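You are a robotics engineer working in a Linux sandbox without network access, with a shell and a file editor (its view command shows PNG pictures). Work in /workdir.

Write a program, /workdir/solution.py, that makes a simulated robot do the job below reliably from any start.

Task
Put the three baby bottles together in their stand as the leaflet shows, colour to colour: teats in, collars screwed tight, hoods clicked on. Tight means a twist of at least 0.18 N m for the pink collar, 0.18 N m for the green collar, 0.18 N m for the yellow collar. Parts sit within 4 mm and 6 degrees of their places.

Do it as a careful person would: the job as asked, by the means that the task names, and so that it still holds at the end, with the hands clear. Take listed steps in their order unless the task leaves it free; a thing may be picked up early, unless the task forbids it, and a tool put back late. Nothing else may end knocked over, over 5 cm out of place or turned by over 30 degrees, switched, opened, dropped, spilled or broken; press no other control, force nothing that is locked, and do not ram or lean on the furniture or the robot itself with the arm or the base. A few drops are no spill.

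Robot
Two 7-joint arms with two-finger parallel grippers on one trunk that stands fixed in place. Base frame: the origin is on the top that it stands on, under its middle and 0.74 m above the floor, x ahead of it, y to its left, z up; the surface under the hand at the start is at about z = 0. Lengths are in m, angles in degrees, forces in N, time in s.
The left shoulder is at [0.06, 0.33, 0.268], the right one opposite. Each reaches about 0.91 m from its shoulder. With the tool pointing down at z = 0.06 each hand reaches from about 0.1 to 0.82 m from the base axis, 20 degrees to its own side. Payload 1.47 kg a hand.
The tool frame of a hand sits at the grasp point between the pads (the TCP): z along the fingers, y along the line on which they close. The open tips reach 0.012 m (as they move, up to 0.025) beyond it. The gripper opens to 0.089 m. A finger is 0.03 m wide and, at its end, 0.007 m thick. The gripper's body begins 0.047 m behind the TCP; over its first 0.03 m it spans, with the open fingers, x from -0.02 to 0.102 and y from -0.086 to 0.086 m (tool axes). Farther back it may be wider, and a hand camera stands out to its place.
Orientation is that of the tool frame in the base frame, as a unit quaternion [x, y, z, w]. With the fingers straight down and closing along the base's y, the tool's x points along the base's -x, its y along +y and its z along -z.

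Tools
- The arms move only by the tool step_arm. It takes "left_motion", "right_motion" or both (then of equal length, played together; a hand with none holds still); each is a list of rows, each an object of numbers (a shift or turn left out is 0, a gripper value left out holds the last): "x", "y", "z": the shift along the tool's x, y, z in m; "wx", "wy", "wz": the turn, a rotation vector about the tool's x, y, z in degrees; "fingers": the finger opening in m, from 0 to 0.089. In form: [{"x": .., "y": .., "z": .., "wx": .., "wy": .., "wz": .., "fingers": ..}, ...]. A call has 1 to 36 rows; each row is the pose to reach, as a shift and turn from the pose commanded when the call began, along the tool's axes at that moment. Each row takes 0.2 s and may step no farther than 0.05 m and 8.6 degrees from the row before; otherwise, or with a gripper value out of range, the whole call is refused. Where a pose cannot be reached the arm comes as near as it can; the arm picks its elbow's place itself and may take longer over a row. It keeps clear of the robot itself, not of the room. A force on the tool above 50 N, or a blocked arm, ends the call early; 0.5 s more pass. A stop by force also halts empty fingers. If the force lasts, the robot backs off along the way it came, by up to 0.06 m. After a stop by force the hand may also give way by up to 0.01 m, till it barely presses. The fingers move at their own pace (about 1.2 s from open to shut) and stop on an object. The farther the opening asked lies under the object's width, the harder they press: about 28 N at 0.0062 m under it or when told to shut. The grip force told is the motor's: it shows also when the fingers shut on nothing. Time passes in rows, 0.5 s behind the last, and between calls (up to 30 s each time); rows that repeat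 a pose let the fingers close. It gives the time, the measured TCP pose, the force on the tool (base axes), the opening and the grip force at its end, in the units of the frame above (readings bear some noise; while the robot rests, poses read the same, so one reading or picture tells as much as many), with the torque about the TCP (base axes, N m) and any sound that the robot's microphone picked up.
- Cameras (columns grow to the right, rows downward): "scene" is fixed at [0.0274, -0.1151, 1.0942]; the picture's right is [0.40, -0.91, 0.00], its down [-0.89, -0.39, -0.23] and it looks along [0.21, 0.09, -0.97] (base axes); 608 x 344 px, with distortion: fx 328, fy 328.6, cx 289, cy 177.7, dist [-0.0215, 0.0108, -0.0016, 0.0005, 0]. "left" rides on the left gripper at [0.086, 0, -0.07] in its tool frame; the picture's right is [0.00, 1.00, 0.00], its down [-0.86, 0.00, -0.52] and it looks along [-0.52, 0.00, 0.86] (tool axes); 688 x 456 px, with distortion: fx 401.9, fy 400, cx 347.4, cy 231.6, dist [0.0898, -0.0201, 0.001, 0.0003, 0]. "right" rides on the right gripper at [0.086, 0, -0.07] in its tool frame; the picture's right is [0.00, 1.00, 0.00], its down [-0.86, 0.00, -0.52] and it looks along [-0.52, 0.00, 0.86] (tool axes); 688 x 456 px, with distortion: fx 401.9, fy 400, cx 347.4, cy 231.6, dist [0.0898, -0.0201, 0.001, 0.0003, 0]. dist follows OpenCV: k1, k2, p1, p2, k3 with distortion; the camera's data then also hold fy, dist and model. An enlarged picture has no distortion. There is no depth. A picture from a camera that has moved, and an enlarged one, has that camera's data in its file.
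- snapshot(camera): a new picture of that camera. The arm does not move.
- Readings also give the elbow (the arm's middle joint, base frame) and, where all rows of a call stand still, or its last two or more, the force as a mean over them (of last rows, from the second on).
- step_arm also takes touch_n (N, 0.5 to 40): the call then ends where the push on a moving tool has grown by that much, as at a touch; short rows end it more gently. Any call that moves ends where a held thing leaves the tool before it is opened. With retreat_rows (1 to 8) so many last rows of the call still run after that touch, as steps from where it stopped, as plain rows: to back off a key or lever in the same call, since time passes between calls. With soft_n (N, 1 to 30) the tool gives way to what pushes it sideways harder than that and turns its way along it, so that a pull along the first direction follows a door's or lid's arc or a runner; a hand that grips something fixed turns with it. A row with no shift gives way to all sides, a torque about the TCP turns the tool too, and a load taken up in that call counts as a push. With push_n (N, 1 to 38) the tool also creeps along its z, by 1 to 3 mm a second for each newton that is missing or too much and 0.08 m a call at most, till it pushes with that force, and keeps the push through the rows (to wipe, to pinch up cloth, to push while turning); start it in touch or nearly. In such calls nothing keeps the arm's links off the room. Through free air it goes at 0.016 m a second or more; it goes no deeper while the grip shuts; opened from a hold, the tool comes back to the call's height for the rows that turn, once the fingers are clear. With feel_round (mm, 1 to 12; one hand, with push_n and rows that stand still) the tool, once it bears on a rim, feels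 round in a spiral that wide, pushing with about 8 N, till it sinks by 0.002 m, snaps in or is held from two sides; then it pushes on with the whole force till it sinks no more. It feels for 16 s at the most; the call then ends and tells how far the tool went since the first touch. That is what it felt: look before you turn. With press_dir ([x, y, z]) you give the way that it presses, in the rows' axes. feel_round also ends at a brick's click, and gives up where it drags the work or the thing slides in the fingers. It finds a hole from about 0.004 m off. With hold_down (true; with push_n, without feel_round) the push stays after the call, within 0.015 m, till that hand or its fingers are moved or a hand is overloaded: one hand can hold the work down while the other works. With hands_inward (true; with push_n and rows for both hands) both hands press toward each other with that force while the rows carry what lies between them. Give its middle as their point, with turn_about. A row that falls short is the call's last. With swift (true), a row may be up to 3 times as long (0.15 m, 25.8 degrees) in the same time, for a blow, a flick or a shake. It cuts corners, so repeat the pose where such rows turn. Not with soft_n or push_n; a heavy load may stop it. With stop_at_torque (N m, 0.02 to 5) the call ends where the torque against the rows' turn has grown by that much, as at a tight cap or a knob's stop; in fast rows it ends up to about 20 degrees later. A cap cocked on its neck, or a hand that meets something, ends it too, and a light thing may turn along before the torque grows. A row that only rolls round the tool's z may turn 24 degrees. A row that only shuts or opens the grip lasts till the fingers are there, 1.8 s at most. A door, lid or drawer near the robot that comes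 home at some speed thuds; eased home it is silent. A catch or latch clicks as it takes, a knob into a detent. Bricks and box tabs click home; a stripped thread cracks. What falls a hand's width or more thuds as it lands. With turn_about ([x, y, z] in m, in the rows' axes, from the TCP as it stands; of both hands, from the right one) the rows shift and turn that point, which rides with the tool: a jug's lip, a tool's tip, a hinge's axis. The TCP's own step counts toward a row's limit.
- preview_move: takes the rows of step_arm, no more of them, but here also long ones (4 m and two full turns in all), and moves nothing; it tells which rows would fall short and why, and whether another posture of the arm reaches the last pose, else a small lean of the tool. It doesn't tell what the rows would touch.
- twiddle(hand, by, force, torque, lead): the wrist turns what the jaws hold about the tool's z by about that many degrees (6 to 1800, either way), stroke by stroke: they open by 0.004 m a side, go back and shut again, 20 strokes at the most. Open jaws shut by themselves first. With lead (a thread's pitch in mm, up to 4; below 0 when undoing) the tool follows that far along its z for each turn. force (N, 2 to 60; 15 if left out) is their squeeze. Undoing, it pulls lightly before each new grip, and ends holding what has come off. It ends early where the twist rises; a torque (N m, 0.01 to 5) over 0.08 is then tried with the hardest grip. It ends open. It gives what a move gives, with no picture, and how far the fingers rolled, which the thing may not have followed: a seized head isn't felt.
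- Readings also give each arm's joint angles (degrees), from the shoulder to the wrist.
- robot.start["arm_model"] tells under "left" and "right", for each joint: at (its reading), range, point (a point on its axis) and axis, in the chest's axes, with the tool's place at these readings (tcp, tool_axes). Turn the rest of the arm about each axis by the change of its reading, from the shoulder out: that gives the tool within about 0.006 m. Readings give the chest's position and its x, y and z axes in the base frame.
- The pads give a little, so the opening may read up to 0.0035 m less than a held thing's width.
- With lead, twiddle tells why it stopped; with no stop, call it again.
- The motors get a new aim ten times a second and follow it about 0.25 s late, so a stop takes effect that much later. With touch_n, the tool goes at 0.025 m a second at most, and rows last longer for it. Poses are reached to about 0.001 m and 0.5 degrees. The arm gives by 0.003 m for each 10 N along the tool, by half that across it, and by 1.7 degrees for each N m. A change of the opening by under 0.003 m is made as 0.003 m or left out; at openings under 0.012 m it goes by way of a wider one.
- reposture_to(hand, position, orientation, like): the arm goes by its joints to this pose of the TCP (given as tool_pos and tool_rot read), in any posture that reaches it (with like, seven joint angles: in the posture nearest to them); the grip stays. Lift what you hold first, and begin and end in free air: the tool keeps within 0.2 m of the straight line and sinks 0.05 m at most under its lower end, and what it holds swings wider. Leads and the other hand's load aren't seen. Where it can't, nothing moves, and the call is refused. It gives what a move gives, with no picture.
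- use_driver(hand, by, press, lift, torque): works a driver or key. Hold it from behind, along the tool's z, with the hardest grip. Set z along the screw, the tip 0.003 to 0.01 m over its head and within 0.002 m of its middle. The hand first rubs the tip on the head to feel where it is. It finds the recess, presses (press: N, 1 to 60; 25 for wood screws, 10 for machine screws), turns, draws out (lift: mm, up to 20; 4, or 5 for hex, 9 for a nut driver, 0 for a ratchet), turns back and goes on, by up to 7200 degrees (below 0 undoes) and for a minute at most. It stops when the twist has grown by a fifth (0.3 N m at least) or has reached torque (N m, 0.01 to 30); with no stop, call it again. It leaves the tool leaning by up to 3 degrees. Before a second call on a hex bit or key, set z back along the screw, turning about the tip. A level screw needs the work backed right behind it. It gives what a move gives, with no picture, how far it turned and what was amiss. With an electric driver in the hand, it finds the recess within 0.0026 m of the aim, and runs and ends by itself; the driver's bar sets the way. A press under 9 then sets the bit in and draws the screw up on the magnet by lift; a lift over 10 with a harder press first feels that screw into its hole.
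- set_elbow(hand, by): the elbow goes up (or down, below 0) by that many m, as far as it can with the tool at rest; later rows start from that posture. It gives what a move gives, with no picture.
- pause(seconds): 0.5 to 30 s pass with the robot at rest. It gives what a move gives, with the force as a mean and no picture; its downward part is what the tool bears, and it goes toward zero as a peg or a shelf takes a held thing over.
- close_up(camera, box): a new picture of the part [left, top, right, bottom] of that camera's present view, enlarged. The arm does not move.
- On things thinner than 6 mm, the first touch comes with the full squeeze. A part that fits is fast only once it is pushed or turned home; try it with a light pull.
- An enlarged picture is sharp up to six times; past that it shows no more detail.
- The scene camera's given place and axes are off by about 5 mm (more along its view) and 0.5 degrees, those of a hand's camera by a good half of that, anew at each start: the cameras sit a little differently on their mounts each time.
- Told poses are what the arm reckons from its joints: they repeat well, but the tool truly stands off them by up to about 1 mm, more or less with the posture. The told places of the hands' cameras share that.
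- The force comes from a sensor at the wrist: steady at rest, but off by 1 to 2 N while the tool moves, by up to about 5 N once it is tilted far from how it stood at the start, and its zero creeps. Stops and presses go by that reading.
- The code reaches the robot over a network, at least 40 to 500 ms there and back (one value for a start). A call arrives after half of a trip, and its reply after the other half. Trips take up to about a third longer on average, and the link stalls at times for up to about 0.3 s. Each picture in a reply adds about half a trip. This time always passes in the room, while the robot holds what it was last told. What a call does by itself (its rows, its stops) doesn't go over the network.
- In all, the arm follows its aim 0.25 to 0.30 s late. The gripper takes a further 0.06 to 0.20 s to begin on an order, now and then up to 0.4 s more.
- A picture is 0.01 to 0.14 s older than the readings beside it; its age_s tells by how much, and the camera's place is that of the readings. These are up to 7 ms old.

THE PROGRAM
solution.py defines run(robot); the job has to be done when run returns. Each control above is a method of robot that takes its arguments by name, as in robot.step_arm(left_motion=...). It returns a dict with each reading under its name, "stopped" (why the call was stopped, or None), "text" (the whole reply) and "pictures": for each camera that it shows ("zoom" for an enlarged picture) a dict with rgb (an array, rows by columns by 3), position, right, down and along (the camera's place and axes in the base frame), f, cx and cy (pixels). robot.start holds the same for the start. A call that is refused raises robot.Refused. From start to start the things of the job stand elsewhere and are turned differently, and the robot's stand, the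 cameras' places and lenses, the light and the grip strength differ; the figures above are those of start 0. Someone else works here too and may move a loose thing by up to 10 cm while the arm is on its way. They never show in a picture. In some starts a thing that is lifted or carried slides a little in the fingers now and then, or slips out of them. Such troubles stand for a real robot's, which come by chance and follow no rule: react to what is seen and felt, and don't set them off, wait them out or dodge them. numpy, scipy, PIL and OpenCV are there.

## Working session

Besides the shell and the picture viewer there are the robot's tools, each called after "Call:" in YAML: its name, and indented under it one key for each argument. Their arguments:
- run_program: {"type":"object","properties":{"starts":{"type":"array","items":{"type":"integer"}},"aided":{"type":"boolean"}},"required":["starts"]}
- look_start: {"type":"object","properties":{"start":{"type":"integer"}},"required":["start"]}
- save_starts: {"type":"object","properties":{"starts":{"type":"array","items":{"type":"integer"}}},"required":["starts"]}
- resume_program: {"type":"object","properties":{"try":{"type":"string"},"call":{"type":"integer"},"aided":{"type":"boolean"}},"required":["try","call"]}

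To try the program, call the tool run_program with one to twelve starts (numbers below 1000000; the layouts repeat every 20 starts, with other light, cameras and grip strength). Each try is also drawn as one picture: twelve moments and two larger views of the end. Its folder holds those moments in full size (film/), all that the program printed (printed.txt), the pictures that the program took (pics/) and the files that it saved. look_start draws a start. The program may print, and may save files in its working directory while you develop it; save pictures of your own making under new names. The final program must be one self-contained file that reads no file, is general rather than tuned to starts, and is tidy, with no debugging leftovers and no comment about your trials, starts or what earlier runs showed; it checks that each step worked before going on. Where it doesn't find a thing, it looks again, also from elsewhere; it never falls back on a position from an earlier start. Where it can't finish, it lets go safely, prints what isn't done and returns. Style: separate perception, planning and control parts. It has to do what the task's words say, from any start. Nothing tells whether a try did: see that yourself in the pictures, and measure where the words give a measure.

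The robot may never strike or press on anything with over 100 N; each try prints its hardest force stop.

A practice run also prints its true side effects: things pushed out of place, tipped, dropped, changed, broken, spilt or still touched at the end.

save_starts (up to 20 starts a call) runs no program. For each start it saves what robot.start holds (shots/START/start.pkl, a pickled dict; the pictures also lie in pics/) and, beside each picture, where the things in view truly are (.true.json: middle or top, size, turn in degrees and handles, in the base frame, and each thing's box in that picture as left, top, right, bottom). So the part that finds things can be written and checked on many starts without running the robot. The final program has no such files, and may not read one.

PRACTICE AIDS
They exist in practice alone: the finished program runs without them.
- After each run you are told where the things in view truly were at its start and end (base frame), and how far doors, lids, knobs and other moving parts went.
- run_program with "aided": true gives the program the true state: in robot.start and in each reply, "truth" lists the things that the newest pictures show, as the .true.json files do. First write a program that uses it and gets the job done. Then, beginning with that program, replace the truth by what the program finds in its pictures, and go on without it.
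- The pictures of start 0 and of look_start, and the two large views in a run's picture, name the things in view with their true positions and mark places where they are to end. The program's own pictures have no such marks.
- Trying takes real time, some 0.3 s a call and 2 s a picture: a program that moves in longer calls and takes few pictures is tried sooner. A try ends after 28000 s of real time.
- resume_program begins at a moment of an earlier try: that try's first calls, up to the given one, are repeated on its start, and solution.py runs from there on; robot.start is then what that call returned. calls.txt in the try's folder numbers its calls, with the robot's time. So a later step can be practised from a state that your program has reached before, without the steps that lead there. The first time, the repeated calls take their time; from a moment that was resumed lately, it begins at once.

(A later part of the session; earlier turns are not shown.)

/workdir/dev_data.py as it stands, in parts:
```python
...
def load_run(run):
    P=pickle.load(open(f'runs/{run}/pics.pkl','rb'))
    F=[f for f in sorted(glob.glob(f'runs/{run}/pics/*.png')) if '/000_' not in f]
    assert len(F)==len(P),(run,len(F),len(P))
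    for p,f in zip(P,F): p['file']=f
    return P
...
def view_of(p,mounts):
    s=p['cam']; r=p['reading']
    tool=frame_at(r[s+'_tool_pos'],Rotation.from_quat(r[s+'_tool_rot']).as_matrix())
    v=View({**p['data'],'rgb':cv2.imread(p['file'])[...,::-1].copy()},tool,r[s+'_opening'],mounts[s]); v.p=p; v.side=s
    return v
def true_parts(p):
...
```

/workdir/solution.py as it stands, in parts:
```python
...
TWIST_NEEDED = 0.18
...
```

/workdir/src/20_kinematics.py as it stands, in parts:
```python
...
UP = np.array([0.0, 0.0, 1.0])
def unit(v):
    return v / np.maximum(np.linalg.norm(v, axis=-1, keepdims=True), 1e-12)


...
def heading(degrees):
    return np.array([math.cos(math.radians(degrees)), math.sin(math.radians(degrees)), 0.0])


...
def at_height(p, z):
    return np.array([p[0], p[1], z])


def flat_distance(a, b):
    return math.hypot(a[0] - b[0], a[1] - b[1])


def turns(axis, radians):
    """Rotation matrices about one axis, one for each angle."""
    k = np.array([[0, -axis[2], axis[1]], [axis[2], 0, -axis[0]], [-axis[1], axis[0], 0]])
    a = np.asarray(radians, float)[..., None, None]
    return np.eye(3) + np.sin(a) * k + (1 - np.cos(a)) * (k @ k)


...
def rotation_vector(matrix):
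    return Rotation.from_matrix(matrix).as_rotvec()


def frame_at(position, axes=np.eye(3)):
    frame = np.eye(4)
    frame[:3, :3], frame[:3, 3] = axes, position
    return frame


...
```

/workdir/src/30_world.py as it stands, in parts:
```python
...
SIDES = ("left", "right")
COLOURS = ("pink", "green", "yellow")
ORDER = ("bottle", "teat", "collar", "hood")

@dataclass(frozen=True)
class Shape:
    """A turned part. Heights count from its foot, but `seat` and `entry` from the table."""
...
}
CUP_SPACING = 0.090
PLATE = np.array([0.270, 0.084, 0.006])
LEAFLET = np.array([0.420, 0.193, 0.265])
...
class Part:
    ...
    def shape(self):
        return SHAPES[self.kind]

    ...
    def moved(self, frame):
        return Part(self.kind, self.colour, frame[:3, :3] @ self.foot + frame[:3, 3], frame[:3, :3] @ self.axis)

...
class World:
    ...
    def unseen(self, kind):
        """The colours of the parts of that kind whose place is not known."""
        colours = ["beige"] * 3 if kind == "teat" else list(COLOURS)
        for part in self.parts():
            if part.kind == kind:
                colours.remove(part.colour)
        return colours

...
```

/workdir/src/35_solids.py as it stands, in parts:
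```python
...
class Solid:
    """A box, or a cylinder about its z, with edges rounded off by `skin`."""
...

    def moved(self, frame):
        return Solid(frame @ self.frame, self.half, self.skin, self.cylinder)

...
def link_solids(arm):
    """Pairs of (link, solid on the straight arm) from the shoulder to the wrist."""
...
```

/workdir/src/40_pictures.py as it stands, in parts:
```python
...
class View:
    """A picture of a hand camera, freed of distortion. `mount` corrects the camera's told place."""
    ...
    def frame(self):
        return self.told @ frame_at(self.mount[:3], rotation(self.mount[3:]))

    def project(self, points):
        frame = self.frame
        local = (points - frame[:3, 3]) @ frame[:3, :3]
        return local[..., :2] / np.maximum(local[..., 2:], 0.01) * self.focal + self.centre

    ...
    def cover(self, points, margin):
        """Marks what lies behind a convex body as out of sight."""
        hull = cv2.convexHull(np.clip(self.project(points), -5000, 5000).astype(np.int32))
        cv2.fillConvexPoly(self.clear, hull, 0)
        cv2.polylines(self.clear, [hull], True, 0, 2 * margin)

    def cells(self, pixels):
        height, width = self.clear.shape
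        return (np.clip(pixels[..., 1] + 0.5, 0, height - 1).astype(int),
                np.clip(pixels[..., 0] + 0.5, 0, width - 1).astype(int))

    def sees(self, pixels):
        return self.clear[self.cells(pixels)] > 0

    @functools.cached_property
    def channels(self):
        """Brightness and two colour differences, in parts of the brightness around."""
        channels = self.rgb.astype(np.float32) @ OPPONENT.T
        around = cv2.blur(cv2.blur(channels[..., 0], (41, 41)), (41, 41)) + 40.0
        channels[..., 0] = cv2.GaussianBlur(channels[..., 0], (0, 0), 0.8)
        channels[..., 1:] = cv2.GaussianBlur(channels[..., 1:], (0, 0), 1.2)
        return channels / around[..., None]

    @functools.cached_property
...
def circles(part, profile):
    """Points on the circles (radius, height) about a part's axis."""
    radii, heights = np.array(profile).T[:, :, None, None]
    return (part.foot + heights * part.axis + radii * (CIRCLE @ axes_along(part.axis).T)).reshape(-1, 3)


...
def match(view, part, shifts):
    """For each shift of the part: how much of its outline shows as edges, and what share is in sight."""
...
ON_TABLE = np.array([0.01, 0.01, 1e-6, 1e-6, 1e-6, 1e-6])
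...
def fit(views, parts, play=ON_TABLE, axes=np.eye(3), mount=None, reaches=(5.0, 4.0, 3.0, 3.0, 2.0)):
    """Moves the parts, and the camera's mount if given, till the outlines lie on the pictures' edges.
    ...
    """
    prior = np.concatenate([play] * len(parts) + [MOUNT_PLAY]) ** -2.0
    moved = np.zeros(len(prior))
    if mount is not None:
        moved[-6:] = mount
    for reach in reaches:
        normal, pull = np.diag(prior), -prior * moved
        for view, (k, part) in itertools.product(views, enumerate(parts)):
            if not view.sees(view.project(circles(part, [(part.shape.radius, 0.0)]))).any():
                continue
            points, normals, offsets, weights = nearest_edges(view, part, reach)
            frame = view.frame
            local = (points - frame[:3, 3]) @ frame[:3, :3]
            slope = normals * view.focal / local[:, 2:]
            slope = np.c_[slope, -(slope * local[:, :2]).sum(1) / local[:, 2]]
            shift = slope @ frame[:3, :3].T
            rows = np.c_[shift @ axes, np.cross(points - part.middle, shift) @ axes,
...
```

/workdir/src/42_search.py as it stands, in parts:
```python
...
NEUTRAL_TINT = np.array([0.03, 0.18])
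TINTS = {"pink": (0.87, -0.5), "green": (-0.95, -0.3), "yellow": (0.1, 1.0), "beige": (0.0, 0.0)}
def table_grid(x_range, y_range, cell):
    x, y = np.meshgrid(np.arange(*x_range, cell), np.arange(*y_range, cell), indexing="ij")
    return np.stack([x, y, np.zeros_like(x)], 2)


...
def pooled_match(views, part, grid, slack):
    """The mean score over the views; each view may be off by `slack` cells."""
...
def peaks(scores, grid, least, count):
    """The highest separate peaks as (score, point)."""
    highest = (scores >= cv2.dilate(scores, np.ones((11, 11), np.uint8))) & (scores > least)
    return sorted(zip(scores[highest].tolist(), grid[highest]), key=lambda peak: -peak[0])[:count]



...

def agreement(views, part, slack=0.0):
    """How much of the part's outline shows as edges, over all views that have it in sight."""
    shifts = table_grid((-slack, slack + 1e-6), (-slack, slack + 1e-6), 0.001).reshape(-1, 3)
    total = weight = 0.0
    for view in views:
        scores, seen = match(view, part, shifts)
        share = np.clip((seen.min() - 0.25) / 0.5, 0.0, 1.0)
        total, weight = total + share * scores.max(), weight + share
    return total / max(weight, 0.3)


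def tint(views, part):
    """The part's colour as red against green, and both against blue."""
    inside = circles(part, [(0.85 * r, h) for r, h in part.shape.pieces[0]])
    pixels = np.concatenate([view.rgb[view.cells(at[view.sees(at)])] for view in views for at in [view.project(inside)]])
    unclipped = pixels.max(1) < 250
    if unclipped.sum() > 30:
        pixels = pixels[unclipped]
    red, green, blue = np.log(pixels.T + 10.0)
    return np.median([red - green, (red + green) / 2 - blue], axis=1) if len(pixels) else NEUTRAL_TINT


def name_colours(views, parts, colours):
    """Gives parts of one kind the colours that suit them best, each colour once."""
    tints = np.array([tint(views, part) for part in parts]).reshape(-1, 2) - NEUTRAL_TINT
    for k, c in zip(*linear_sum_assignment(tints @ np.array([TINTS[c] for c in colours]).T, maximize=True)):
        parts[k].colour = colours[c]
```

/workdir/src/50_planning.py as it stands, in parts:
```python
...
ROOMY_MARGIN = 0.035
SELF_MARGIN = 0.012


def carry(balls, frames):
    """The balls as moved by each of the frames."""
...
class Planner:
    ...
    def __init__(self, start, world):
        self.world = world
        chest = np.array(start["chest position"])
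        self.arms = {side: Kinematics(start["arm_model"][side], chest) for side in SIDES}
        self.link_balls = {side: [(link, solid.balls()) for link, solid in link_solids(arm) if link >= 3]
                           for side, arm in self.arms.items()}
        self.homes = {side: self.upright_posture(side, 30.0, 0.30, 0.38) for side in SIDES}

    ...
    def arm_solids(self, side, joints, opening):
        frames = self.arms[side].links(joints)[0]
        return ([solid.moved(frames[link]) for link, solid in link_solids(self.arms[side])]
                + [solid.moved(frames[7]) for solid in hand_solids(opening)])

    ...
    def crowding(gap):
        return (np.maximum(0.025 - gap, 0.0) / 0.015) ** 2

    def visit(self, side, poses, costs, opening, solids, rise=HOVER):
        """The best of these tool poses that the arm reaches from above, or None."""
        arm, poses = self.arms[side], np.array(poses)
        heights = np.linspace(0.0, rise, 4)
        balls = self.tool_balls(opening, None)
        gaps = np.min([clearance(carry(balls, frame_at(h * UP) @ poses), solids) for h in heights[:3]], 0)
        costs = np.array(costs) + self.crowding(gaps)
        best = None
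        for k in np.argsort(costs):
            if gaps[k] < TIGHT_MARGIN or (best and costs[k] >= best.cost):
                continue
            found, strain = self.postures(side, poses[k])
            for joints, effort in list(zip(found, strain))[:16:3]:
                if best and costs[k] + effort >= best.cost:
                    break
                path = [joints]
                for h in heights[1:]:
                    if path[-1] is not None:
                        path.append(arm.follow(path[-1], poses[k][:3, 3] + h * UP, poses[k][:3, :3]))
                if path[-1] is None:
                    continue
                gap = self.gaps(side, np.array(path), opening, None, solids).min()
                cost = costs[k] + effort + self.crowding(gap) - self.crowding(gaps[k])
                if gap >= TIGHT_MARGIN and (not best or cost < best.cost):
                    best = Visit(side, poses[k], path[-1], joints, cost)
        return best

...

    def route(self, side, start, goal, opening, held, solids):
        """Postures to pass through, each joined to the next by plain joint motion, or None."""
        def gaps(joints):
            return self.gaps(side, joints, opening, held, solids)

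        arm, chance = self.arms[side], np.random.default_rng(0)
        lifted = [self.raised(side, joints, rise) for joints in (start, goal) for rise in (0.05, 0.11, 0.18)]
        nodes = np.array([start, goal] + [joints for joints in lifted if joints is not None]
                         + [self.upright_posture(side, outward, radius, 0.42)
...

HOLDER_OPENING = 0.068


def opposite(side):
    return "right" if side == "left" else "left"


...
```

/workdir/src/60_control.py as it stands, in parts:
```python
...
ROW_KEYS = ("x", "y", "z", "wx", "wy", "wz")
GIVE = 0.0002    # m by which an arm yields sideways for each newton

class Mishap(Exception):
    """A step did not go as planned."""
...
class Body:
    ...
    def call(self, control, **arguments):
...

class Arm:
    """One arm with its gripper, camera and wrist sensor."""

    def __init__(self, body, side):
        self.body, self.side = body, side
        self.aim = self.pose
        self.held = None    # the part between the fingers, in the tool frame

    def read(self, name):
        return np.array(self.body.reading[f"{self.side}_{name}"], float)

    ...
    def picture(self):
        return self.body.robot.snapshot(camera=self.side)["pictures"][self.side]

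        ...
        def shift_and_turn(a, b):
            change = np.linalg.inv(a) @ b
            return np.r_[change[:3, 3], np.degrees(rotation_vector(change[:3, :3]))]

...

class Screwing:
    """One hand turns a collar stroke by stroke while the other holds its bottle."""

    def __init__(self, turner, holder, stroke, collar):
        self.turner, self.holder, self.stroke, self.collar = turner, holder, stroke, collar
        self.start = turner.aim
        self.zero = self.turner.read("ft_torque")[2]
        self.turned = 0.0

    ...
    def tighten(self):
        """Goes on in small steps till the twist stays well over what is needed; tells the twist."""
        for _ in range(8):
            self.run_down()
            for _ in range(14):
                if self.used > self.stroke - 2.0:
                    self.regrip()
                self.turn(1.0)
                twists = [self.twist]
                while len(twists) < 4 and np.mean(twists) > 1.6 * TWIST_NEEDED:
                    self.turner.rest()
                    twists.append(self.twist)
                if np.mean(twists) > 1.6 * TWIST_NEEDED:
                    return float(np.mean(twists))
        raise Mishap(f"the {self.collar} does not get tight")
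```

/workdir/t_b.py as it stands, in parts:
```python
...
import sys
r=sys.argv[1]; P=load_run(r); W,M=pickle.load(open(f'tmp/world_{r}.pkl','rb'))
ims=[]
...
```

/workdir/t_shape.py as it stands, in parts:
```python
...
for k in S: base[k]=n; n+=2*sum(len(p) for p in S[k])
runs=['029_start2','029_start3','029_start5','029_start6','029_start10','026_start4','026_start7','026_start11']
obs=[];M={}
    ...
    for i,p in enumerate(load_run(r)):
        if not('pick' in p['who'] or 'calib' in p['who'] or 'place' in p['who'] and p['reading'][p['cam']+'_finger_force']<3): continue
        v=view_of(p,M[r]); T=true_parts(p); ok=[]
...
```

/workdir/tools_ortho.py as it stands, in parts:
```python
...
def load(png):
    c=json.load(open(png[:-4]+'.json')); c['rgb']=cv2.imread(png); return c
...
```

View /workdir/tmp/a.png

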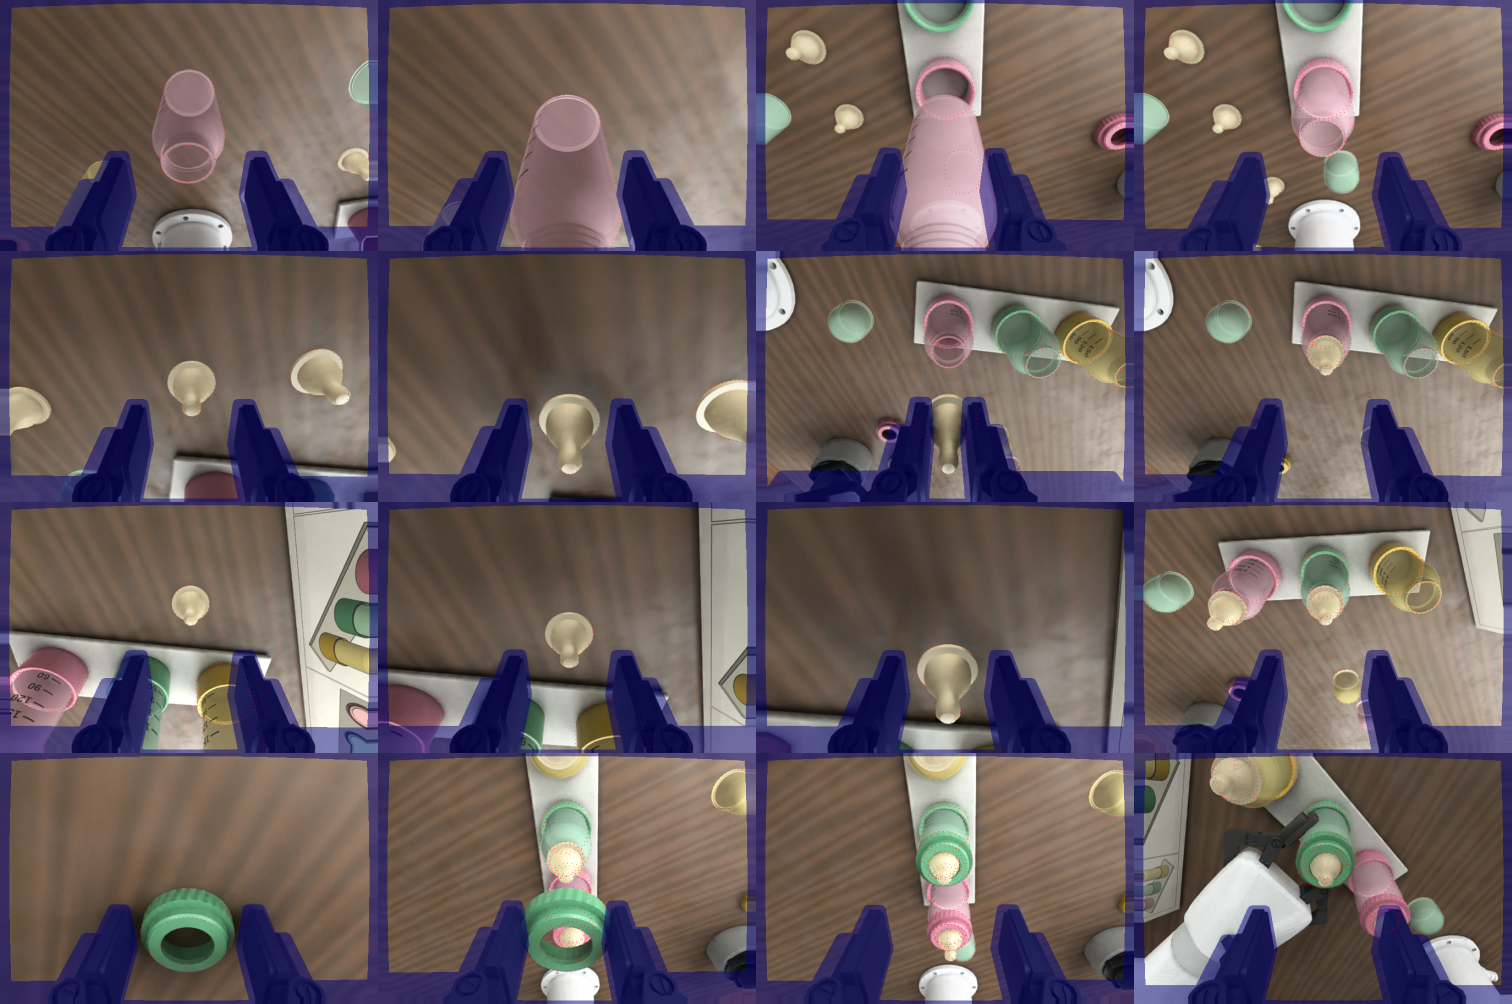

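```bash
cd /workdir; cat > src/45_eyes.py <<'EOF'

# ----------------------------------------------------------------------------
# Perception: what the hand cameras tell about the table
# ----------------------------------------------------------------------------

CELL = 0.0025
CONVINCING = 0.6
IN_HAND = np.array([0.001, 0.0004, 0.002, 0.003, 0.04, 0.003])


class Eyes:
    """Keeps the world up to date from the pictures of the hand cameras."""

    def __init__(self, world, bases):
        self.world, self.bases = world, bases
        self.mounts = {side: np.zeros(6) for side in SIDES}

    def view(self, arm):
        return View(arm.picture(), arm.pose, arm.opening, self.mounts[arm.side])

    def calibrate(self, views):
        """Finds how the cameras sit on the hands, from views of the same things with the hands turned."""
        for mount in self.mounts.values():
            own = [view for view in views if view.mount is mount]
            parts = [part for part in self.world.parts() if sum(view.shows(part) for view in own) >= 2]
            fit(own, parts, mount=mount, reaches=(12.0, 10.0, 8.0, 6.0, 5.0, 4.0, 3.0, 3.0, 2.0))
        fit(views, self.world.parts(), reaches=(8.0, 5.0, 3.0, 2.0))

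    def find_stand(self, views):
        grid = table_grid(*TABLE, CELL)
        scores = pooled_match(views, Part("cup", "", np.zeros(3)), grid, 2)
        offsets = np.array([[k * CUP_SPACING * heading(a) for k in (-1, 0, 1)] for a in range(180)])
        rows = np.concatenate([middle + offsets for _, middle in peaks(scores, grid, 0.0, 12)])
        cells = np.clip(np.round((rows - grid[0, 0])[..., :2] / CELL), 0, np.array(scores.shape) - 1).astype(int)
        cups = [Part("cup", "", foot) for foot in rows[scores[cells[..., 0], cells[..., 1]].sum(1).argmax()]]
        fit(views, cups)
        if np.mean([agreement(views, cup, 0.002) for cup in cups]) > CONVINCING:
            name_colours(views, cups, COLOURS)
            self.world.cups = {cup.colour: cup for cup in cups}

    def is_free(self, part, others):
        """Whether the part could stand there."""
        x, y, _ = part.moved(np.linalg.inv(self.world.leaflet)).middle
        return not (x > 0.0 and abs(y) < LEAFLET[0] / 2
                    or any(flat_distance(part.middle, base) < 0.07 for base in self.bases)
                    or any(overlap(part, other) for other in others))

    def sightings(self, views, template, grid, slack, others):
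        """Free places where something like the template shows, as (score, part)."""
        found = []
        for _, spot in peaks(pooled_match(views, template, grid, slack), grid, CONVINCING - 0.2, 24):
            part = template.moved(frame_at(spot))
            if self.is_free(part, others):
                fit(views, [part])
                found.append((agreement(views, part, 0.002), part))
        return [(score, part) for score, part in found if score > CONVINCING]

    def find_parts(self, views):
        """Looks all over the table for the parts whose place is not known; each spot gets one part at most."""
        world, grid = self.world, table_grid(*TABLE, CELL)
        wanted = [kind for kind in ORDER for _ in world.unseen(kind)]
        seen = [hit for kind in dict.fromkeys(wanted)
                for hit in self.sightings(views, Part(kind, "", np.zeros(3)), grid, 2, world.parts())]
        spots = []
        for score, part in sorted(seen, key=lambda hit: -hit[0]):
            spot = next((spot for spot in spots if overlap(part, next(iter(spot.values()))[1])), None)
            if spot is None:
                spots.append({part.kind: (score, part)})
            else:
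                spot.setdefault(part.kind, (score, part))
        scores = np.array([[spot.get(kind, (0.0,))[0] for spot in spots] for kind in wanted]).reshape(len(wanted), -1)
        found = [spots[s][wanted[w]][1] for w, s in zip(*linear_sum_assignment(scores, maximize=True)) if scores[w, s]]
        for kind in dict.fromkeys(wanted):
            name_colours(views, [part for part in found if part.kind == kind], world.unseen(kind))
        world.loose += found

    @staticmethod
    def follow(view, part, spread):
        """The part as it shows near where it was, and how well it shows."""
        shifts = table_grid((-spread, spread), (-spread, spread), 0.001).reshape(-1, 3)
        scores, seen = match(view, part, shifts)
        found = part.moved(frame_at(shifts[np.argmax(scores * (seen > 0.3) - 3.0 * np.linalg.norm(shifts, axis=1))]))
        fit([view], [found])
        return found, agreement([view], found)

    def in_hand(self, view, held):
        """The held part as it shows, in the tool frame, and how well it shows."""
        part, axes = held.moved(view.tool), view.tool[:3, :3]
        shifts = np.outer(np.arange(-0.003, 0.010, 0.0005), axes[:, 2])
        scores, _ = match(view, part, shifts)
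        found = part.moved(frame_at(shifts[np.argmax(scores - 10.0 * np.linalg.norm(shifts, axis=1))]))
        fit([view], [found], IN_HAND, axes, reaches=(8.0, 6.0, 4.0, 3.0, 3.0, 2.0))
        return found.moved(np.linalg.inv(view.tool)), agreement([view], found)
EOF
python3 - <<'EOF'
s=open('/workdir/src/30_world.py').read()
s=s.replace('''@dataclass
class World:''','''def overlap(a, b):
    """Whether two parts are too near each other for both to be on the table."""
    return flat_distance(a.middle, b.middle) < a.shape.radius + b.shape.radius - 0.005


@dataclass
class World:''')
s=s.replace("CUP_SPACING =","TABLE = ((-0.05, 0.85), (-0.8, 0.8))\nCUP_SPACING =")
open('/workdir/src/30_world.py','w').write(s)
s=open('/workdir/src/40_pictures.py').read()
s=s.replace('''    @functools.cached_property
    def channels(self):''','''    def shows(self, part):
        return self.sees(self.project(circles(part, part.shape.pieces[0]))).mean() > 0.3

    @functools.cached_property
    def channels(self):''')
s=s.replace("if not view.sees(view.project(circles(part, [(part.shape.radius, 0.0)]))).any():","if not view.shows(part):")
open('/workdir/src/40_pictures.py','w').write(s)
EOF
cat > t_close.py <<'EOF'
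from dev_data import *
import sys,collections
R=collections.defaultdict(list)
for r in ['029_start2','029_start3','029_start5','029_start6','029_start8','029_start9','029_start10']:
    P=load_run(r); W,M=pickle.load(open(f'tmp/world_{r}.pkl','rb')); E=Eyes(W,[]); held=None
    for i,p in enumerate(P[14:]):
        who=p['who'].split('/'); v=view_of(p,M); T=true_parts(p); tcp=v.tool[:3,3]; ff=p['reading'][p['cam']+'_finger_force']
        if not T: continue
        if 'pick' in who:
            q=min(T,key=lambda q:flat_distance(q.foot,tcp))
            if flat_distance(q.foot,tcp)>.03 or q.foot[2]>.002: continue
            q.foot[2]=0; f,sc=E.follow(v,q.moved(frame_at((.003,-.002,0))),.012); lvl=int(np.digitize(tcp[2]-q.shape.grip,(.035,.1)))
            R['pick',q.kind,lvl].append([*((f.foot-q.foot)@v.tool[:3,:2]*1000),sc*10])
            if lvl==0: held=f.moved(np.linalg.inv(v.tool)); held.foot[1]=0; h0=q.moved(np.linalg.inv(v.tool))
        elif 'place' in who or 'screw' in who:
            near=[q for q in T if flat_distance(q.foot,tcp)<.02]
            if ff>3 and held:
                q=max(near,key=lambda q:q.foot[2]); 
                if q.kind!=held.kind: print(r,i,'?'); continue
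                near.remove(q); f,sc=E.in_hand(v,held); t=q.moved(np.linalg.inv(v.tool))
                R['held',q.kind].append([*((f.foot-held.foot)*1000),np.degrees(f.axis[0]-held.axis[0]),sc*10,(t.foot-h0.foot)[2]*1000])
                v.cover(circles(f.moved(v.tool),[x for pc in f.shape.pieces for x in pc]),3)
            for q in sorted(near,key=lambda q:-(ORDER+('cup',)).index(q.kind)%4 if q.kind!='cup' else 9):
                if q.kind=='cup' and len(near)>1: continue
                if q.kind=='teat' and len(near)>3: continue
                z=q.foot[2]; q.foot[2]={'cup':0,'bottle':.008,'teat':.116,'collar':.113 if z>.111 else .1085,'hood':.1185}[q.kind]
                f,sc=E.follow(v,q.moved(frame_at((.002,-.001,0))),.006)
                R['stack',q.kind,len(near),'held' if ff>3 else 'free'].append([*((f.foot-q.foot)@v.tool[:3,:2]*1000),sc*10])
for k in sorted(R):
    a=np.array(R[k]); print(k,len(a),'mean',a.mean(0).round(1),'sd',a.std(0).round(1),'min',a.min(0).round(1),'max',a.max(0).round(1))
EOF
python3 t_close.py
```

```text
029_start3 23 ?
('held', 'bottle') 19 mean [-1.6  0.1  2.7  0.3  1.7  0.7] sd [0.4 0.3 0.9 0.3 2.9 0.5] min [-2.4 -0.5  1.4 -0.3  0.  -0.3] max [-0.7  0.5  5.6  0.8  8.4  1.9]
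('held', 'collar') 15 mean [-0.4  0.2  0.3  0.1  8.9  0.2] sd [0.7 0.4 0.5 0.2 0.3 0.4] min [-2.4 -0.4 -0.4 -0.2  8.4 -0.8] max [0.5 1.1 1.5 0.5 9.4 0.8]
('held', 'hood') 12 mean [-0.4  0.3 -0.1  1.6  8.8  0.2] sd [0.5 0.4 0.8 0.9 0.6 0.6] min [-1.3 -0.3 -1.6 -0.4  7.5 -1.1] max [0.6 0.8 1.6 2.6 9.5 1.1]
('held', 'teat') 14 mean [-0.6  0.   0.6  0.8  5.5  0.2] sd [0.3 0.1 0.5 0.5 0.6 0.5] min [-1.2 -0.2 -0.5 -0.1  4.2 -0.9] max [0.  0.3 1.4 1.5 6.2 0.9]
('pick', 'bottle', 0) 19 mean [-0.2  0.3  5.1] sd [0.8 0.4 2.2] min [-2.6 -0.3  2.4] max [0.9 1.4 9.1]
('pick', 'bottle', 1) 19 mean [0.7 0.2 8.4] sd [0.8 0.3 0.6] min [-0.7 -0.4  6.6] max [1.6 0.8 9.3]
('pick', 'bottle', 2) 19 mean [0.5 0.2 8.4] sd [0.7 0.3 0.6] min [-1.  -0.3  6.6] max [1.6 0.9 9.3]
('pick', 'collar', 0) 16 mean [0.5 0.2 9. ] sd [0.7 0.5 0.3] min [-0.7 -0.6  8. ] max [1.6 1.1 9.2]
('pick', 'collar', 1) 16 mean [0.3 0.2 8.9] sd [0.6 0.4 0.2] min [-0.6 -0.3  8.3] max [1.3 1.1 9.2]
('pick', 'collar', 2) 16 mean [0.3 0.2 9.1] sd [0.5 0.4 0.1] min [-0.6 -0.5  8.8] max [1.2 1.1 9.3]
('pick', 'hood', 0) 12 mean [0.2 0.2 8.8] sd [0.6 0.4 0.7] min [-0.8 -0.8  7. ] max [1.  0.8 9.5]
('pick', 'hood', 1) 12 mean [0.1 0.2 9.1] sd [0.5 0.4 0.3] min [-0.8 -0.6  8.6] max [1.  0.9 9.4]
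('pick', 'hood', 2) 12 mean [0.1 0.1 9.1] sd [0.4 0.4 0.2] min [-0.6 -0.8  8.6] max [0.8 0.7 9.3]
('pick', 'teat', 0) 15 mean [0.1 0.3 9. ] sd [0.7 0.5 0.4] min [-1.1 -1.1  8.5] max [1.5 1.1 9.6]
('pick', 'teat', 1) 15 mean [0.1 0.3 9.5] sd [0.6 0.5 0.2] min [-0.8 -1.   8.8] max [1.4 1.  9.7]
('pick', 'teat', 2) 18 mean [0.  0.3 9.6] sd [0.6 0.5 0.2] min [-0.9 -1.   9. ] max [1.3 0.8 9.7]
('stack', 'bottle', 2, 'free') 19 mean [0.7 0.1 7. ] sd [0.5 0.4 0.6] min [-0.7 -0.8  6. ] max [1.4 0.8 8.5]
('stack', 'bottle', 2, 'held') 14 mean [0.3 0.1 7.8] sd [0.6 0.5 0.7] min [-0.4 -0.6  6.6] max [1.4 1.  8.8]
('stack', 'bottle', 3, 'free') 15 mean [-2.   0.   6.4] sd [1.4 0.5 0.7] min [-4.1 -0.9  4.4] max [2.4 1.  7.3]
('stack', 'bottle', 3, 'held') 15 mean [-1.6  0.1  6.1] sd [1.  0.4 0.6] min [-2.9 -0.5  4.5] max [0.8 0.8 7.1]
('stack', 'bottle', 4, 'free') 29 mean [-4.7  0.1  6.1] sd [0.7 0.7 0.6] min [-5.7 -1.4  3.9] max [-3.2  2.   6.9]
('stack', 'bottle', 4, 'held') 12 mean [-3.8  0.4  6.6] sd [1.  0.9 0.5] min [-5.4 -1.2  5.6] max [-1.8  2.1  8. ]
('stack', 'bottle', 5, 'free') 11 mean [-3.1  0.2  4. ] sd [1.  0.4 0.4] min [-4.8 -0.4  3.5] max [-1.5  0.9  4.6]
('stack', 'collar', 4, 'free') 29 mean [0.1 0.2 8.2] sd [0.4 0.5 0.3] min [-0.6 -1.1  7.3] max [1.  0.9 8.8]
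('stack', 'collar', 4, 'held') 12 mean [-0.   0.3  7.9] sd [0.6 0.6 0.2] min [-0.9 -0.5  7.5] max [0.8 1.4 8.4]
('stack', 'collar', 5, 'free') 11 mean [0.1 0.  4.5] sd [0.6 0.4 0.6] min [-0.7 -0.5  3.7] max [1.1 0.8 5.5]
('stack', 'cup', 1, 'held') 19 mean [0.4 0.2 8.8] sd [0.5 0.4 0.2] min [-0.8 -0.6  8.4] max [1.3 1.  9.1]
('stack', 'hood', 5, 'free') 11 mean [0.  0.  8.4] sd [0.5 0.4 0.2] min [-0.7 -0.6  8.1] max [0.8 0.8 9. ]
('stack', 'teat', 3, 'free') 15 mean [0.2 0.1 8.7] sd [0.6 0.5 0.5] min [-0.9 -0.9  7.5] max [1.1 1.1 9.3]
('stack', 'teat', 3, 'held') 15 mean [0.4 0.1 8.5] sd [0.5 0.5 0.5] min [-0.4 -0.7  7.1] max [1.1 1.1 9.1]
```

```bash
cd /workdir; cp -r src tmp/src_v3; python3 - <<'EOF'
s=open('src/40_pictures.py').read()
s=s.replace("circles(part, part.shape.pieces[0]))).mean() > 0.3","circles(part, part.shape.pieces[0]))).mean() > 0.15")
s=s.replace('''    def cells(self, pixels):''','''    def hide(self, part):
        self.cover(circles(part, np.concatenate(part.shape.pieces)), 3)

    def cells(self, pixels):''')
open('src/40_pictures.py','w').write(s)

s=open('src/42_search.py').read()
s=s.replace('''def tint(views, part):''','''def follow(view, part, shifts, play=ON_TABLE, axes=np.eye(3)):
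    """The part as it shows after one of these small shifts, and how well it shows."""
    scores, seen = match(view, part, shifts)
    found = part.moved(frame_at(shifts[np.argmax(scores * (seen > 0.15) - 5.0 * np.linalg.norm(shifts, axis=1))]))
    fit([view], [found], play, axes, reaches=(6.0, 5.0, 4.0, 3.0, 3.0, 2.0))
    return found, agreement([view], found)


def tint(views, part):''')
s=s.replace('''def agreement(views, part, slack=0.0):
    """How much of the part's outline shows as edges, over all views that have it in sight."""
    shifts = table_grid((-slack, slack + 1e-6), (-slack, slack + 1e-6), 0.001).reshape(-1, 3)
    total = weight = 0.0
    for view in views:
        scores, seen = match(view, part, shifts)''','''def nearby(spread):
    return table_grid((-spread, spread + 1e-6), (-spread, spread + 1e-6), 0.001).reshape(-1, 3)


def agreement(views, part, slack=0.0):
    """How much of the part's outline shows as edges, over all views that have it in sight."""
    total = weight = 0.0
    for view in views:
        scores, seen = match(view, part, nearby(slack))''')
open('src/42_search.py','w').write(s)

s=open('src/45_eyes.py').read()
s=s[:s.index("    @staticmethod\n    def follow")]+'''    def review(self, views):
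        """Forgets the loose parts that are no longer where they were."""
        self.world.loose = [part for part in self.world.loose if agreement(views, part, 0.002) > CONVINCING]

    def locate(self, view, part):
        """Looks for a loose part, first where it was, then around; tells whether it was found."""
        found, score = follow(view, part, nearby(0.010))
        if score < CONVINCING:
            others = [other for other in self.world.parts() if other is not part]
            hits = self.sightings([view], part, table_grid((-0.12, 0.12), (-0.12, 0.12), 0.0015), 1, others)
            hits = [(score, hit) for score, hit in hits if score > CERTAIN and has_its_colour([view], hit)]
            if not hits:
                return False
            found = max(hits, key=lambda hit: hit[0])[1]
        part.foot = found.foot
        return True

    @staticmethod
    def in_hand(view, held):
        """The held part as it shows, in the tool frame."""
        part = held.moved(view.tool)
        found, _ = follow(view, part, np.outer(np.arange(-0.003, 0.010, 0.0005), -UP), IN_HAND, view.tool[:3, :3])
        return found.moved(np.linalg.inv(view.tool))

    def note_grip(self, view, held):
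        self.gripped = self.in_hand(view, held)

    def locate_held(self, view, held):
        """Moves the held part in the tool frame by as much as it has slid since it was gripped."""
        before, now = self.gripped, self.in_hand(view, self.gripped)
        pixels = [view.project(circles(part.moved(view.tool), part.shape.pieces[0])) for part in (before, now)]
        if np.linalg.norm(pixels[1] - pixels[0], axis=1)[view.sees(pixels[0])].mean() > 1.5:
            held.foot, held.axis = held.foot + now.foot - before.foot, unit(held.axis + now.axis - before.axis)
            self.gripped = now
        view.hide(held.moved(view.tool))

    def locate_top(self, view, colour, spread=0.008):
        """Looks for the uppermost thing of that colour's place; tells how far off it was, or None."""
        stack = self.world.stacks[colour] or [self.world.cups[colour]]
        found, score = follow(view, stack[-1], nearby(spread))
        if score < CONVINCING - 0.1:
            return None
        shift = found.foot - stack[-1].foot
        for part in stack:
            part.foot = part.foot + shift
        return float(np.linalg.norm(shift))
'''
s=s.replace("CONVINCING = 0.6\n","CONVINCING = 0.6\nCERTAIN = 0.75\n")
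s=s.replace("for side in SIDES}\n\n    def view","for side in SIDES}\n        self.gripped = None    # how the held part showed when it was last looked at\n\n    def view")
open('src/45_eyes.py','w').write(s)
open('src/42_search.py','a').write('''

def has_its_colour(views, part):
    seen = tint(views, part) - NEUTRAL_TINT
    return part.kind == "teat" or part.colour == max(COLOURS, key=lambda colour: seen @ TINTS[colour])
''')

s=open('src/50_planning.py').read()
s=s.replace('''        return ([solid.moved(frames[link]) for link, solid in link_solids(self.arms[side])]''','''        return ([solid.moved(frames[link], ARM_MARGIN) for link, solid in link_solids(self.arms[side])]''')
s=s.replace("SELF_MARGIN = 0.012\n","SELF_MARGIN = 0.012\nARM_MARGIN = 0.02\nHOLDER_OPENING = 0.068\n").replace("HOLDER_OPENING = 0.068\n\n\ndef opposite","def opposite")
s=s.replace('''        self.homes = {side''','''        self.shunned = []    # visits that went wrong
        self.homes = {side''')
s=s.replace('''        costs = np.array(costs) + self.crowding(gaps)
''','''        costs = np.array(costs) + self.crowding(gaps)
        for failed in self.shunned:
            if failed.side == side and flat_distance(failed.pose[:3, 3], poses[0, :3, 3]) < 0.03:
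                costs += 2.0 + 3.0 * (np.abs(poses[:, :3, :3] - failed.pose[:3, :3]).max((1, 2)) < 0.5)
''')
s=s.replace('''    def route(self''','''    def swivel(self, side, joints, goal):
        """Postures that lead toward the goal in small steps while the tool stays where it is."""
        arm, steps = self.arms[side], []
        position, axes = arm.pose(joints)
        while np.abs(goal - joints).max() > 10.0 and len(steps) < 12:
            nearer = arm.follow(joints + (goal - joints) * min(1.0, 15.0 / np.abs(goal - joints).max()), position, axes)
            if nearer is None or np.linalg.norm(goal - nearer) > np.linalg.norm(goal - joints) - 3.0:
                break
            joints = nearer
            steps.append(joints)
        return steps

    def route(self''')
open('src/50_planning.py','w').write(s)
s=open('src/35_solids.py').read()
s=s.replace('''    def moved(self, frame):
        return Solid(frame @ self.frame, self.half, self.skin, self.cylinder)''','''    def moved(self, frame, margin=0.0):
        return Solid(frame @ self.frame, self.half, self.skin + margin, self.cylinder)''')
open('src/35_solids.py','w').write(s)

s=open('src/60_control.py').read()
a=s.index('class Arm:'); b=s.index('class Screwing:')
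s=s[:a]+'''def shift_and_turn(start, end):
    """What leads from one tool pose to another, in the terms of a row."""
    change = np.linalg.inv(start) @ end
    return np.r_[change[:3, 3], np.degrees(rotation_vector(change[:3, :3]))]


def within(step, metres, degrees):
    return np.linalg.norm(step[:3]) < metres and np.linalg.norm(step[3:]) < degrees


class Arm:
    """One arm with its gripper, camera and wrist sensor."""

    def __init__(self, body, side):
        self.body, self.side = body, side
        self.held = None    # the part between the fingers, in the tool frame

    def read(self, name):
        return np.array(self.body.reading[f"{self.side}_{name}"], float)

    @property
    def pose(self):
        return frame_at(self.read("tool_pos"), Rotation.from_quat(self.read("tool_rot")).as_matrix())

    @property
    def joints(self):
        return self.read("joint angles")

    @property
    def opening(self):
        return float(self.read("opening"))

    @property
    def force(self):
        return self.read("mean force" if f"{self.side}_mean force" in self.body.reading else "contact_force")

    def rest(self):
        self.body.call("pause", seconds=0.5)

    def picture(self):
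        return self.body.robot.snapshot(camera=self.side)["pictures"][self.side]

    def play(self, rows, **options):
        """Runs the rows; tells whether they ran to their end."""
        return not self.body.call("step_arm", **{f"{self.side}_motion": rows}, **options)["stopped"]

    def move(self, target, pace=0.03, turn_pace=8.0, rest=0, **options):
        """Goes straight to a tool pose; tells whether nothing stopped it."""
        step = shift_and_turn(self.pose, target)
        count = max(1, math.ceil(np.linalg.norm(step[:3]) / pace), math.ceil(np.linalg.norm(step[3:]) / turn_pace))
        count = min(count, 36 - rest)
        return self.play([dict(zip(ROW_KEYS, (step * min(k / count, 1.0)).tolist()))
                          for k in range(1, count + rest + 1)], **options)

    def is_at(self, target, metres=0.005, degrees=3.0):
        return within(shift_and_turn(self.pose, target), metres, degrees)

    def sweep(self, poses):
        """Goes through tool poses that lie close together, slower with a load; tells whether it got to the last."""
        pace = (0.025, 6.0) if self.held else (0.047, 8.0)
        rows, last = [], self.pose
        for pose, following in zip(poses, [*poses[1:], None]):
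            if following is not None and within(shift_and_turn(last, following), *pace):
                continue
            row, last = shift_and_turn(self.pose, pose), pose
            rows.append(dict(zip(ROW_KEYS, row.tolist())))
            if following is None or len(rows) == 36 or np.linalg.norm(row[3:]) > 150.0:
                if not self.play(rows) or not self.is_at(pose):
                    return False
                rows, last = [], self.pose
        return True

    def shift(self, vector, **options):
        return self.move(frame_at(vector) @ self.pose, **options)

    def roll(self, degrees, sink=0.0, **options):
        """Turns about the tool's own axis; positive is the way that tightens."""
        return self.move(self.pose @ frame_at(sink * UP, turns(UP, math.radians(degrees))), **options)

    def settle_at(self, target):
        """Goes to a tool pose in free air and takes out what the readings show to be left over."""
        for _ in range(3):
            ran = self.move(target, rest=1)
            self.check_grip()
            if not ran or self.is_at(target, 0.0004, 0.5):
                break
        if not self.is_at(target, 0.002, 2.0):
            raise Mishap(f"the {self.side} hand does not get to its place")

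    def fingers(self, opening):
        self.play([{"fingers": float(opening)}])

    def reposture(self, joints):
        """Takes another posture for the same tool pose."""
        self.body.call("reposture_to", hand=self.side, position=self.read("tool_pos").tolist(),
                       orientation=self.read("tool_rot").tolist(), like=joints.tolist())

    def grips(self, part):
        return abs(self.opening - part.shape.width) < 0.006 and self.read("finger_force") > 3.0

    def check_grip(self):
        dropped = "left the tool" in (self.body.reading.get("stopped") or "")
        if self.held and (dropped or not self.grips(self.held)):
            part, self.held = self.held, None
            raise Mishap(f"the {part} slipped out of the fingers")

    def lower_to(self, height, press=3.0):
        """Lowers the tool till it bears on something or is at that height; tells the force and torque on it."""
        self.rest()
        free = np.array([self.force, self.read("ft_torque")])
        for _ in range(5):
            arrived = self.shift((height - self.pose[2, 3]) * UP, pace=0.003, touch_n=press)
            self.check_grip()
            if arrived:
                break
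            self.shift(-0.0008 * UP, rest=3)
            if (self.force - free[0])[2] > 1.0:
                break
        return np.array([self.force, self.read("ft_torque")]) - free

    def insert(self, target):
        """Feels the held part into its place; tells whether it got down there."""
        height = target[2, 3]
        for attempt in range(5):
            force, torque = self.lower_to(height - 0.003)
            if self.pose[2, 3] < height + 0.002:
                return True
            # The part bears on the side where it sticks out over a hole, or where it falls short of a neck.
            foot = self.pose[:3, :3] @ self.held.foot
            lever = at_height(np.cross(UP, torque - np.cross(foot, force)), 0.0) / max(force[2], 1.0)
            if np.linalg.norm(force[:2]) > max(0.8, 0.5 * force[2]):
                way = at_height(force, 0.0)
            elif np.linalg.norm(lever) > 0.006:
                way = lever if self.held.kind in ("collar", "hood") else -lever
            else:
                way = heading(100.0 * attempt)
            self.shift(0.004 * UP)
            self.shift(0.0012 * unit(way))
        return False

    def press_home(self, limit):
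        """Pushes straight down, harder and harder, till a click is heard; tells whether it was."""
        spot, self.body.heard = self.pose[:3, 3], []
        for _ in range(24):
            if self.body.heard or self.force[2] > limit or self.pose[2, 3] < spot[2] - 0.008:
                break
            aside = at_height(spot - self.pose[:3, 3] + GIVE * self.force, 0.0)
            self.shift(aside - 0.0015 * UP, rest=2)
        clicked = any("snap" in sound or "click" in sound for sound in self.body.heard)
        self.shift(GIVE * self.force)
        return clicked


'''+s[b:]
s=s.replace("self.start = turner.aim","self.start = turner.pose").replace("1.6 * TWIST_NEEDED","TWIST_AIMED").replace("GIVE = 0.0002 ","TWIST_AIMED = 1.8 * TWIST_NEEDED\nGIVE = 0.0002 ")
open('src/60_control.py','w').write(s)
EOF
grep -n "insert\|press_home" runs/029_start2/trace.txt | sed -n '1,12p;60,90p' | cut -c1-220
```

```text
74:53 fit/place/insert/lower_onto/rest l [0.2905, 0.1989, 0.1278] y150 F [-0.04, 0.08, -0.35] T 0.0 o 0.0496 25.0    
75:54 place/insert/lower_onto/move l [0.2903, 0.1981, 0.0879] y150 F [-0.2, 0.1, 0.7] T 0.01 o 0.0496 24.4  stopped in row 15 (left hand): the force on the tool changed by as much as was asked; the commanded pose now l  
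76:55 insert/lower_onto/shift/move l [0.2906, 0.198, 0.0879] y150 F [-0.47, 0.37, 2.61] T 0.02 o 0.0496 24.4    
98:74 fit/place/insert/lower_onto/rest l [0.3702, 0.1584, 0.1277] y160 F [-0.22, 0.23, -0.24] T 0.01 o 0.0493 25.0    
99:75 place/insert/lower_onto/move l [0.3702, 0.158, 0.0881] y160 F [-0.5, 0.1, 0.5] T 0.0 o 0.0493 24.5  stopped in row 15 (left hand): the force on the tool changed by as much as was asked; the commanded pose now l  
100:76 insert/lower_onto/shift/move l [0.3706, 0.1579, 0.0881] y160 F [-0.58, 0.34, 2.41] T 0.01 o 0.0493 25.0    
122:95 fit/place/insert/lower_onto/rest l [0.4456, 0.1189, 0.1307] y160 F [0.07, 0.28, -0.01] T 0.02 o 0.0496 25.8    
123:96 place/insert/lower_onto/move l [0.4466, 0.1184, 0.0905] y160 F [0.0, 0.2, 0.6] T 0.02 o 0.0496 25.4  stopped in row 15 (left hand): the force on the tool changed by as much as was asked; the commanded pose now l  
124:97 insert/lower_onto/shift/move l [0.4468, 0.1184, 0.0904] y160 F [-0.71, 0.67, 2.84] T 0.0 o 0.0496 25.3    
146:116 fit/place/insert/lower_onto/rest r [0.2897, 0.1984, 0.1607] y-110 F [-0.29, -0.06, -0.25] T 0.0 o 0.0208 8.7    
147:117 place/insert/lower_onto/move r [0.29, 0.1991, 0.1484] y-110 F [-0.3, 0.2, -0.4] T 0.0 o 0.0208 8.7  stopped in row 6 (right hand): the force on the tool changed by as much as was asked; the commanded pose now l  
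148:118 insert/lower_onto/shift/move r [0.29, 0.1993, 0.1483] y-110 F [-0.51, -0.14, 1.78] T 0.0 o 0.0208 8.0    
661:581 place/press_home/shift/move l [0.4514, 0.1163, 0.1546] y-150 F [-0.92, 0.97, 10.12] T -0.01 o 0.0487 27.6    
662:582 place/press_home/shift/move l [0.451, 0.1166, 0.1546] y-150 F [0.24, 0.21, 12.37] T -0.02 o 0.0487 27.7    
663:583 place/press_home/shift/move l [0.451, 0.117, 0.1541] y-150 F [-0.73, -0.03, 13.55] T -0.01 o 0.0487 27.0   snap 
664:584 fit/place/press_home/move l [0.4507, 0.1172, 0.1543] y-150 F [0.0, -0.4, 0.5] T -0.01 o 0.0487 27.9    
```

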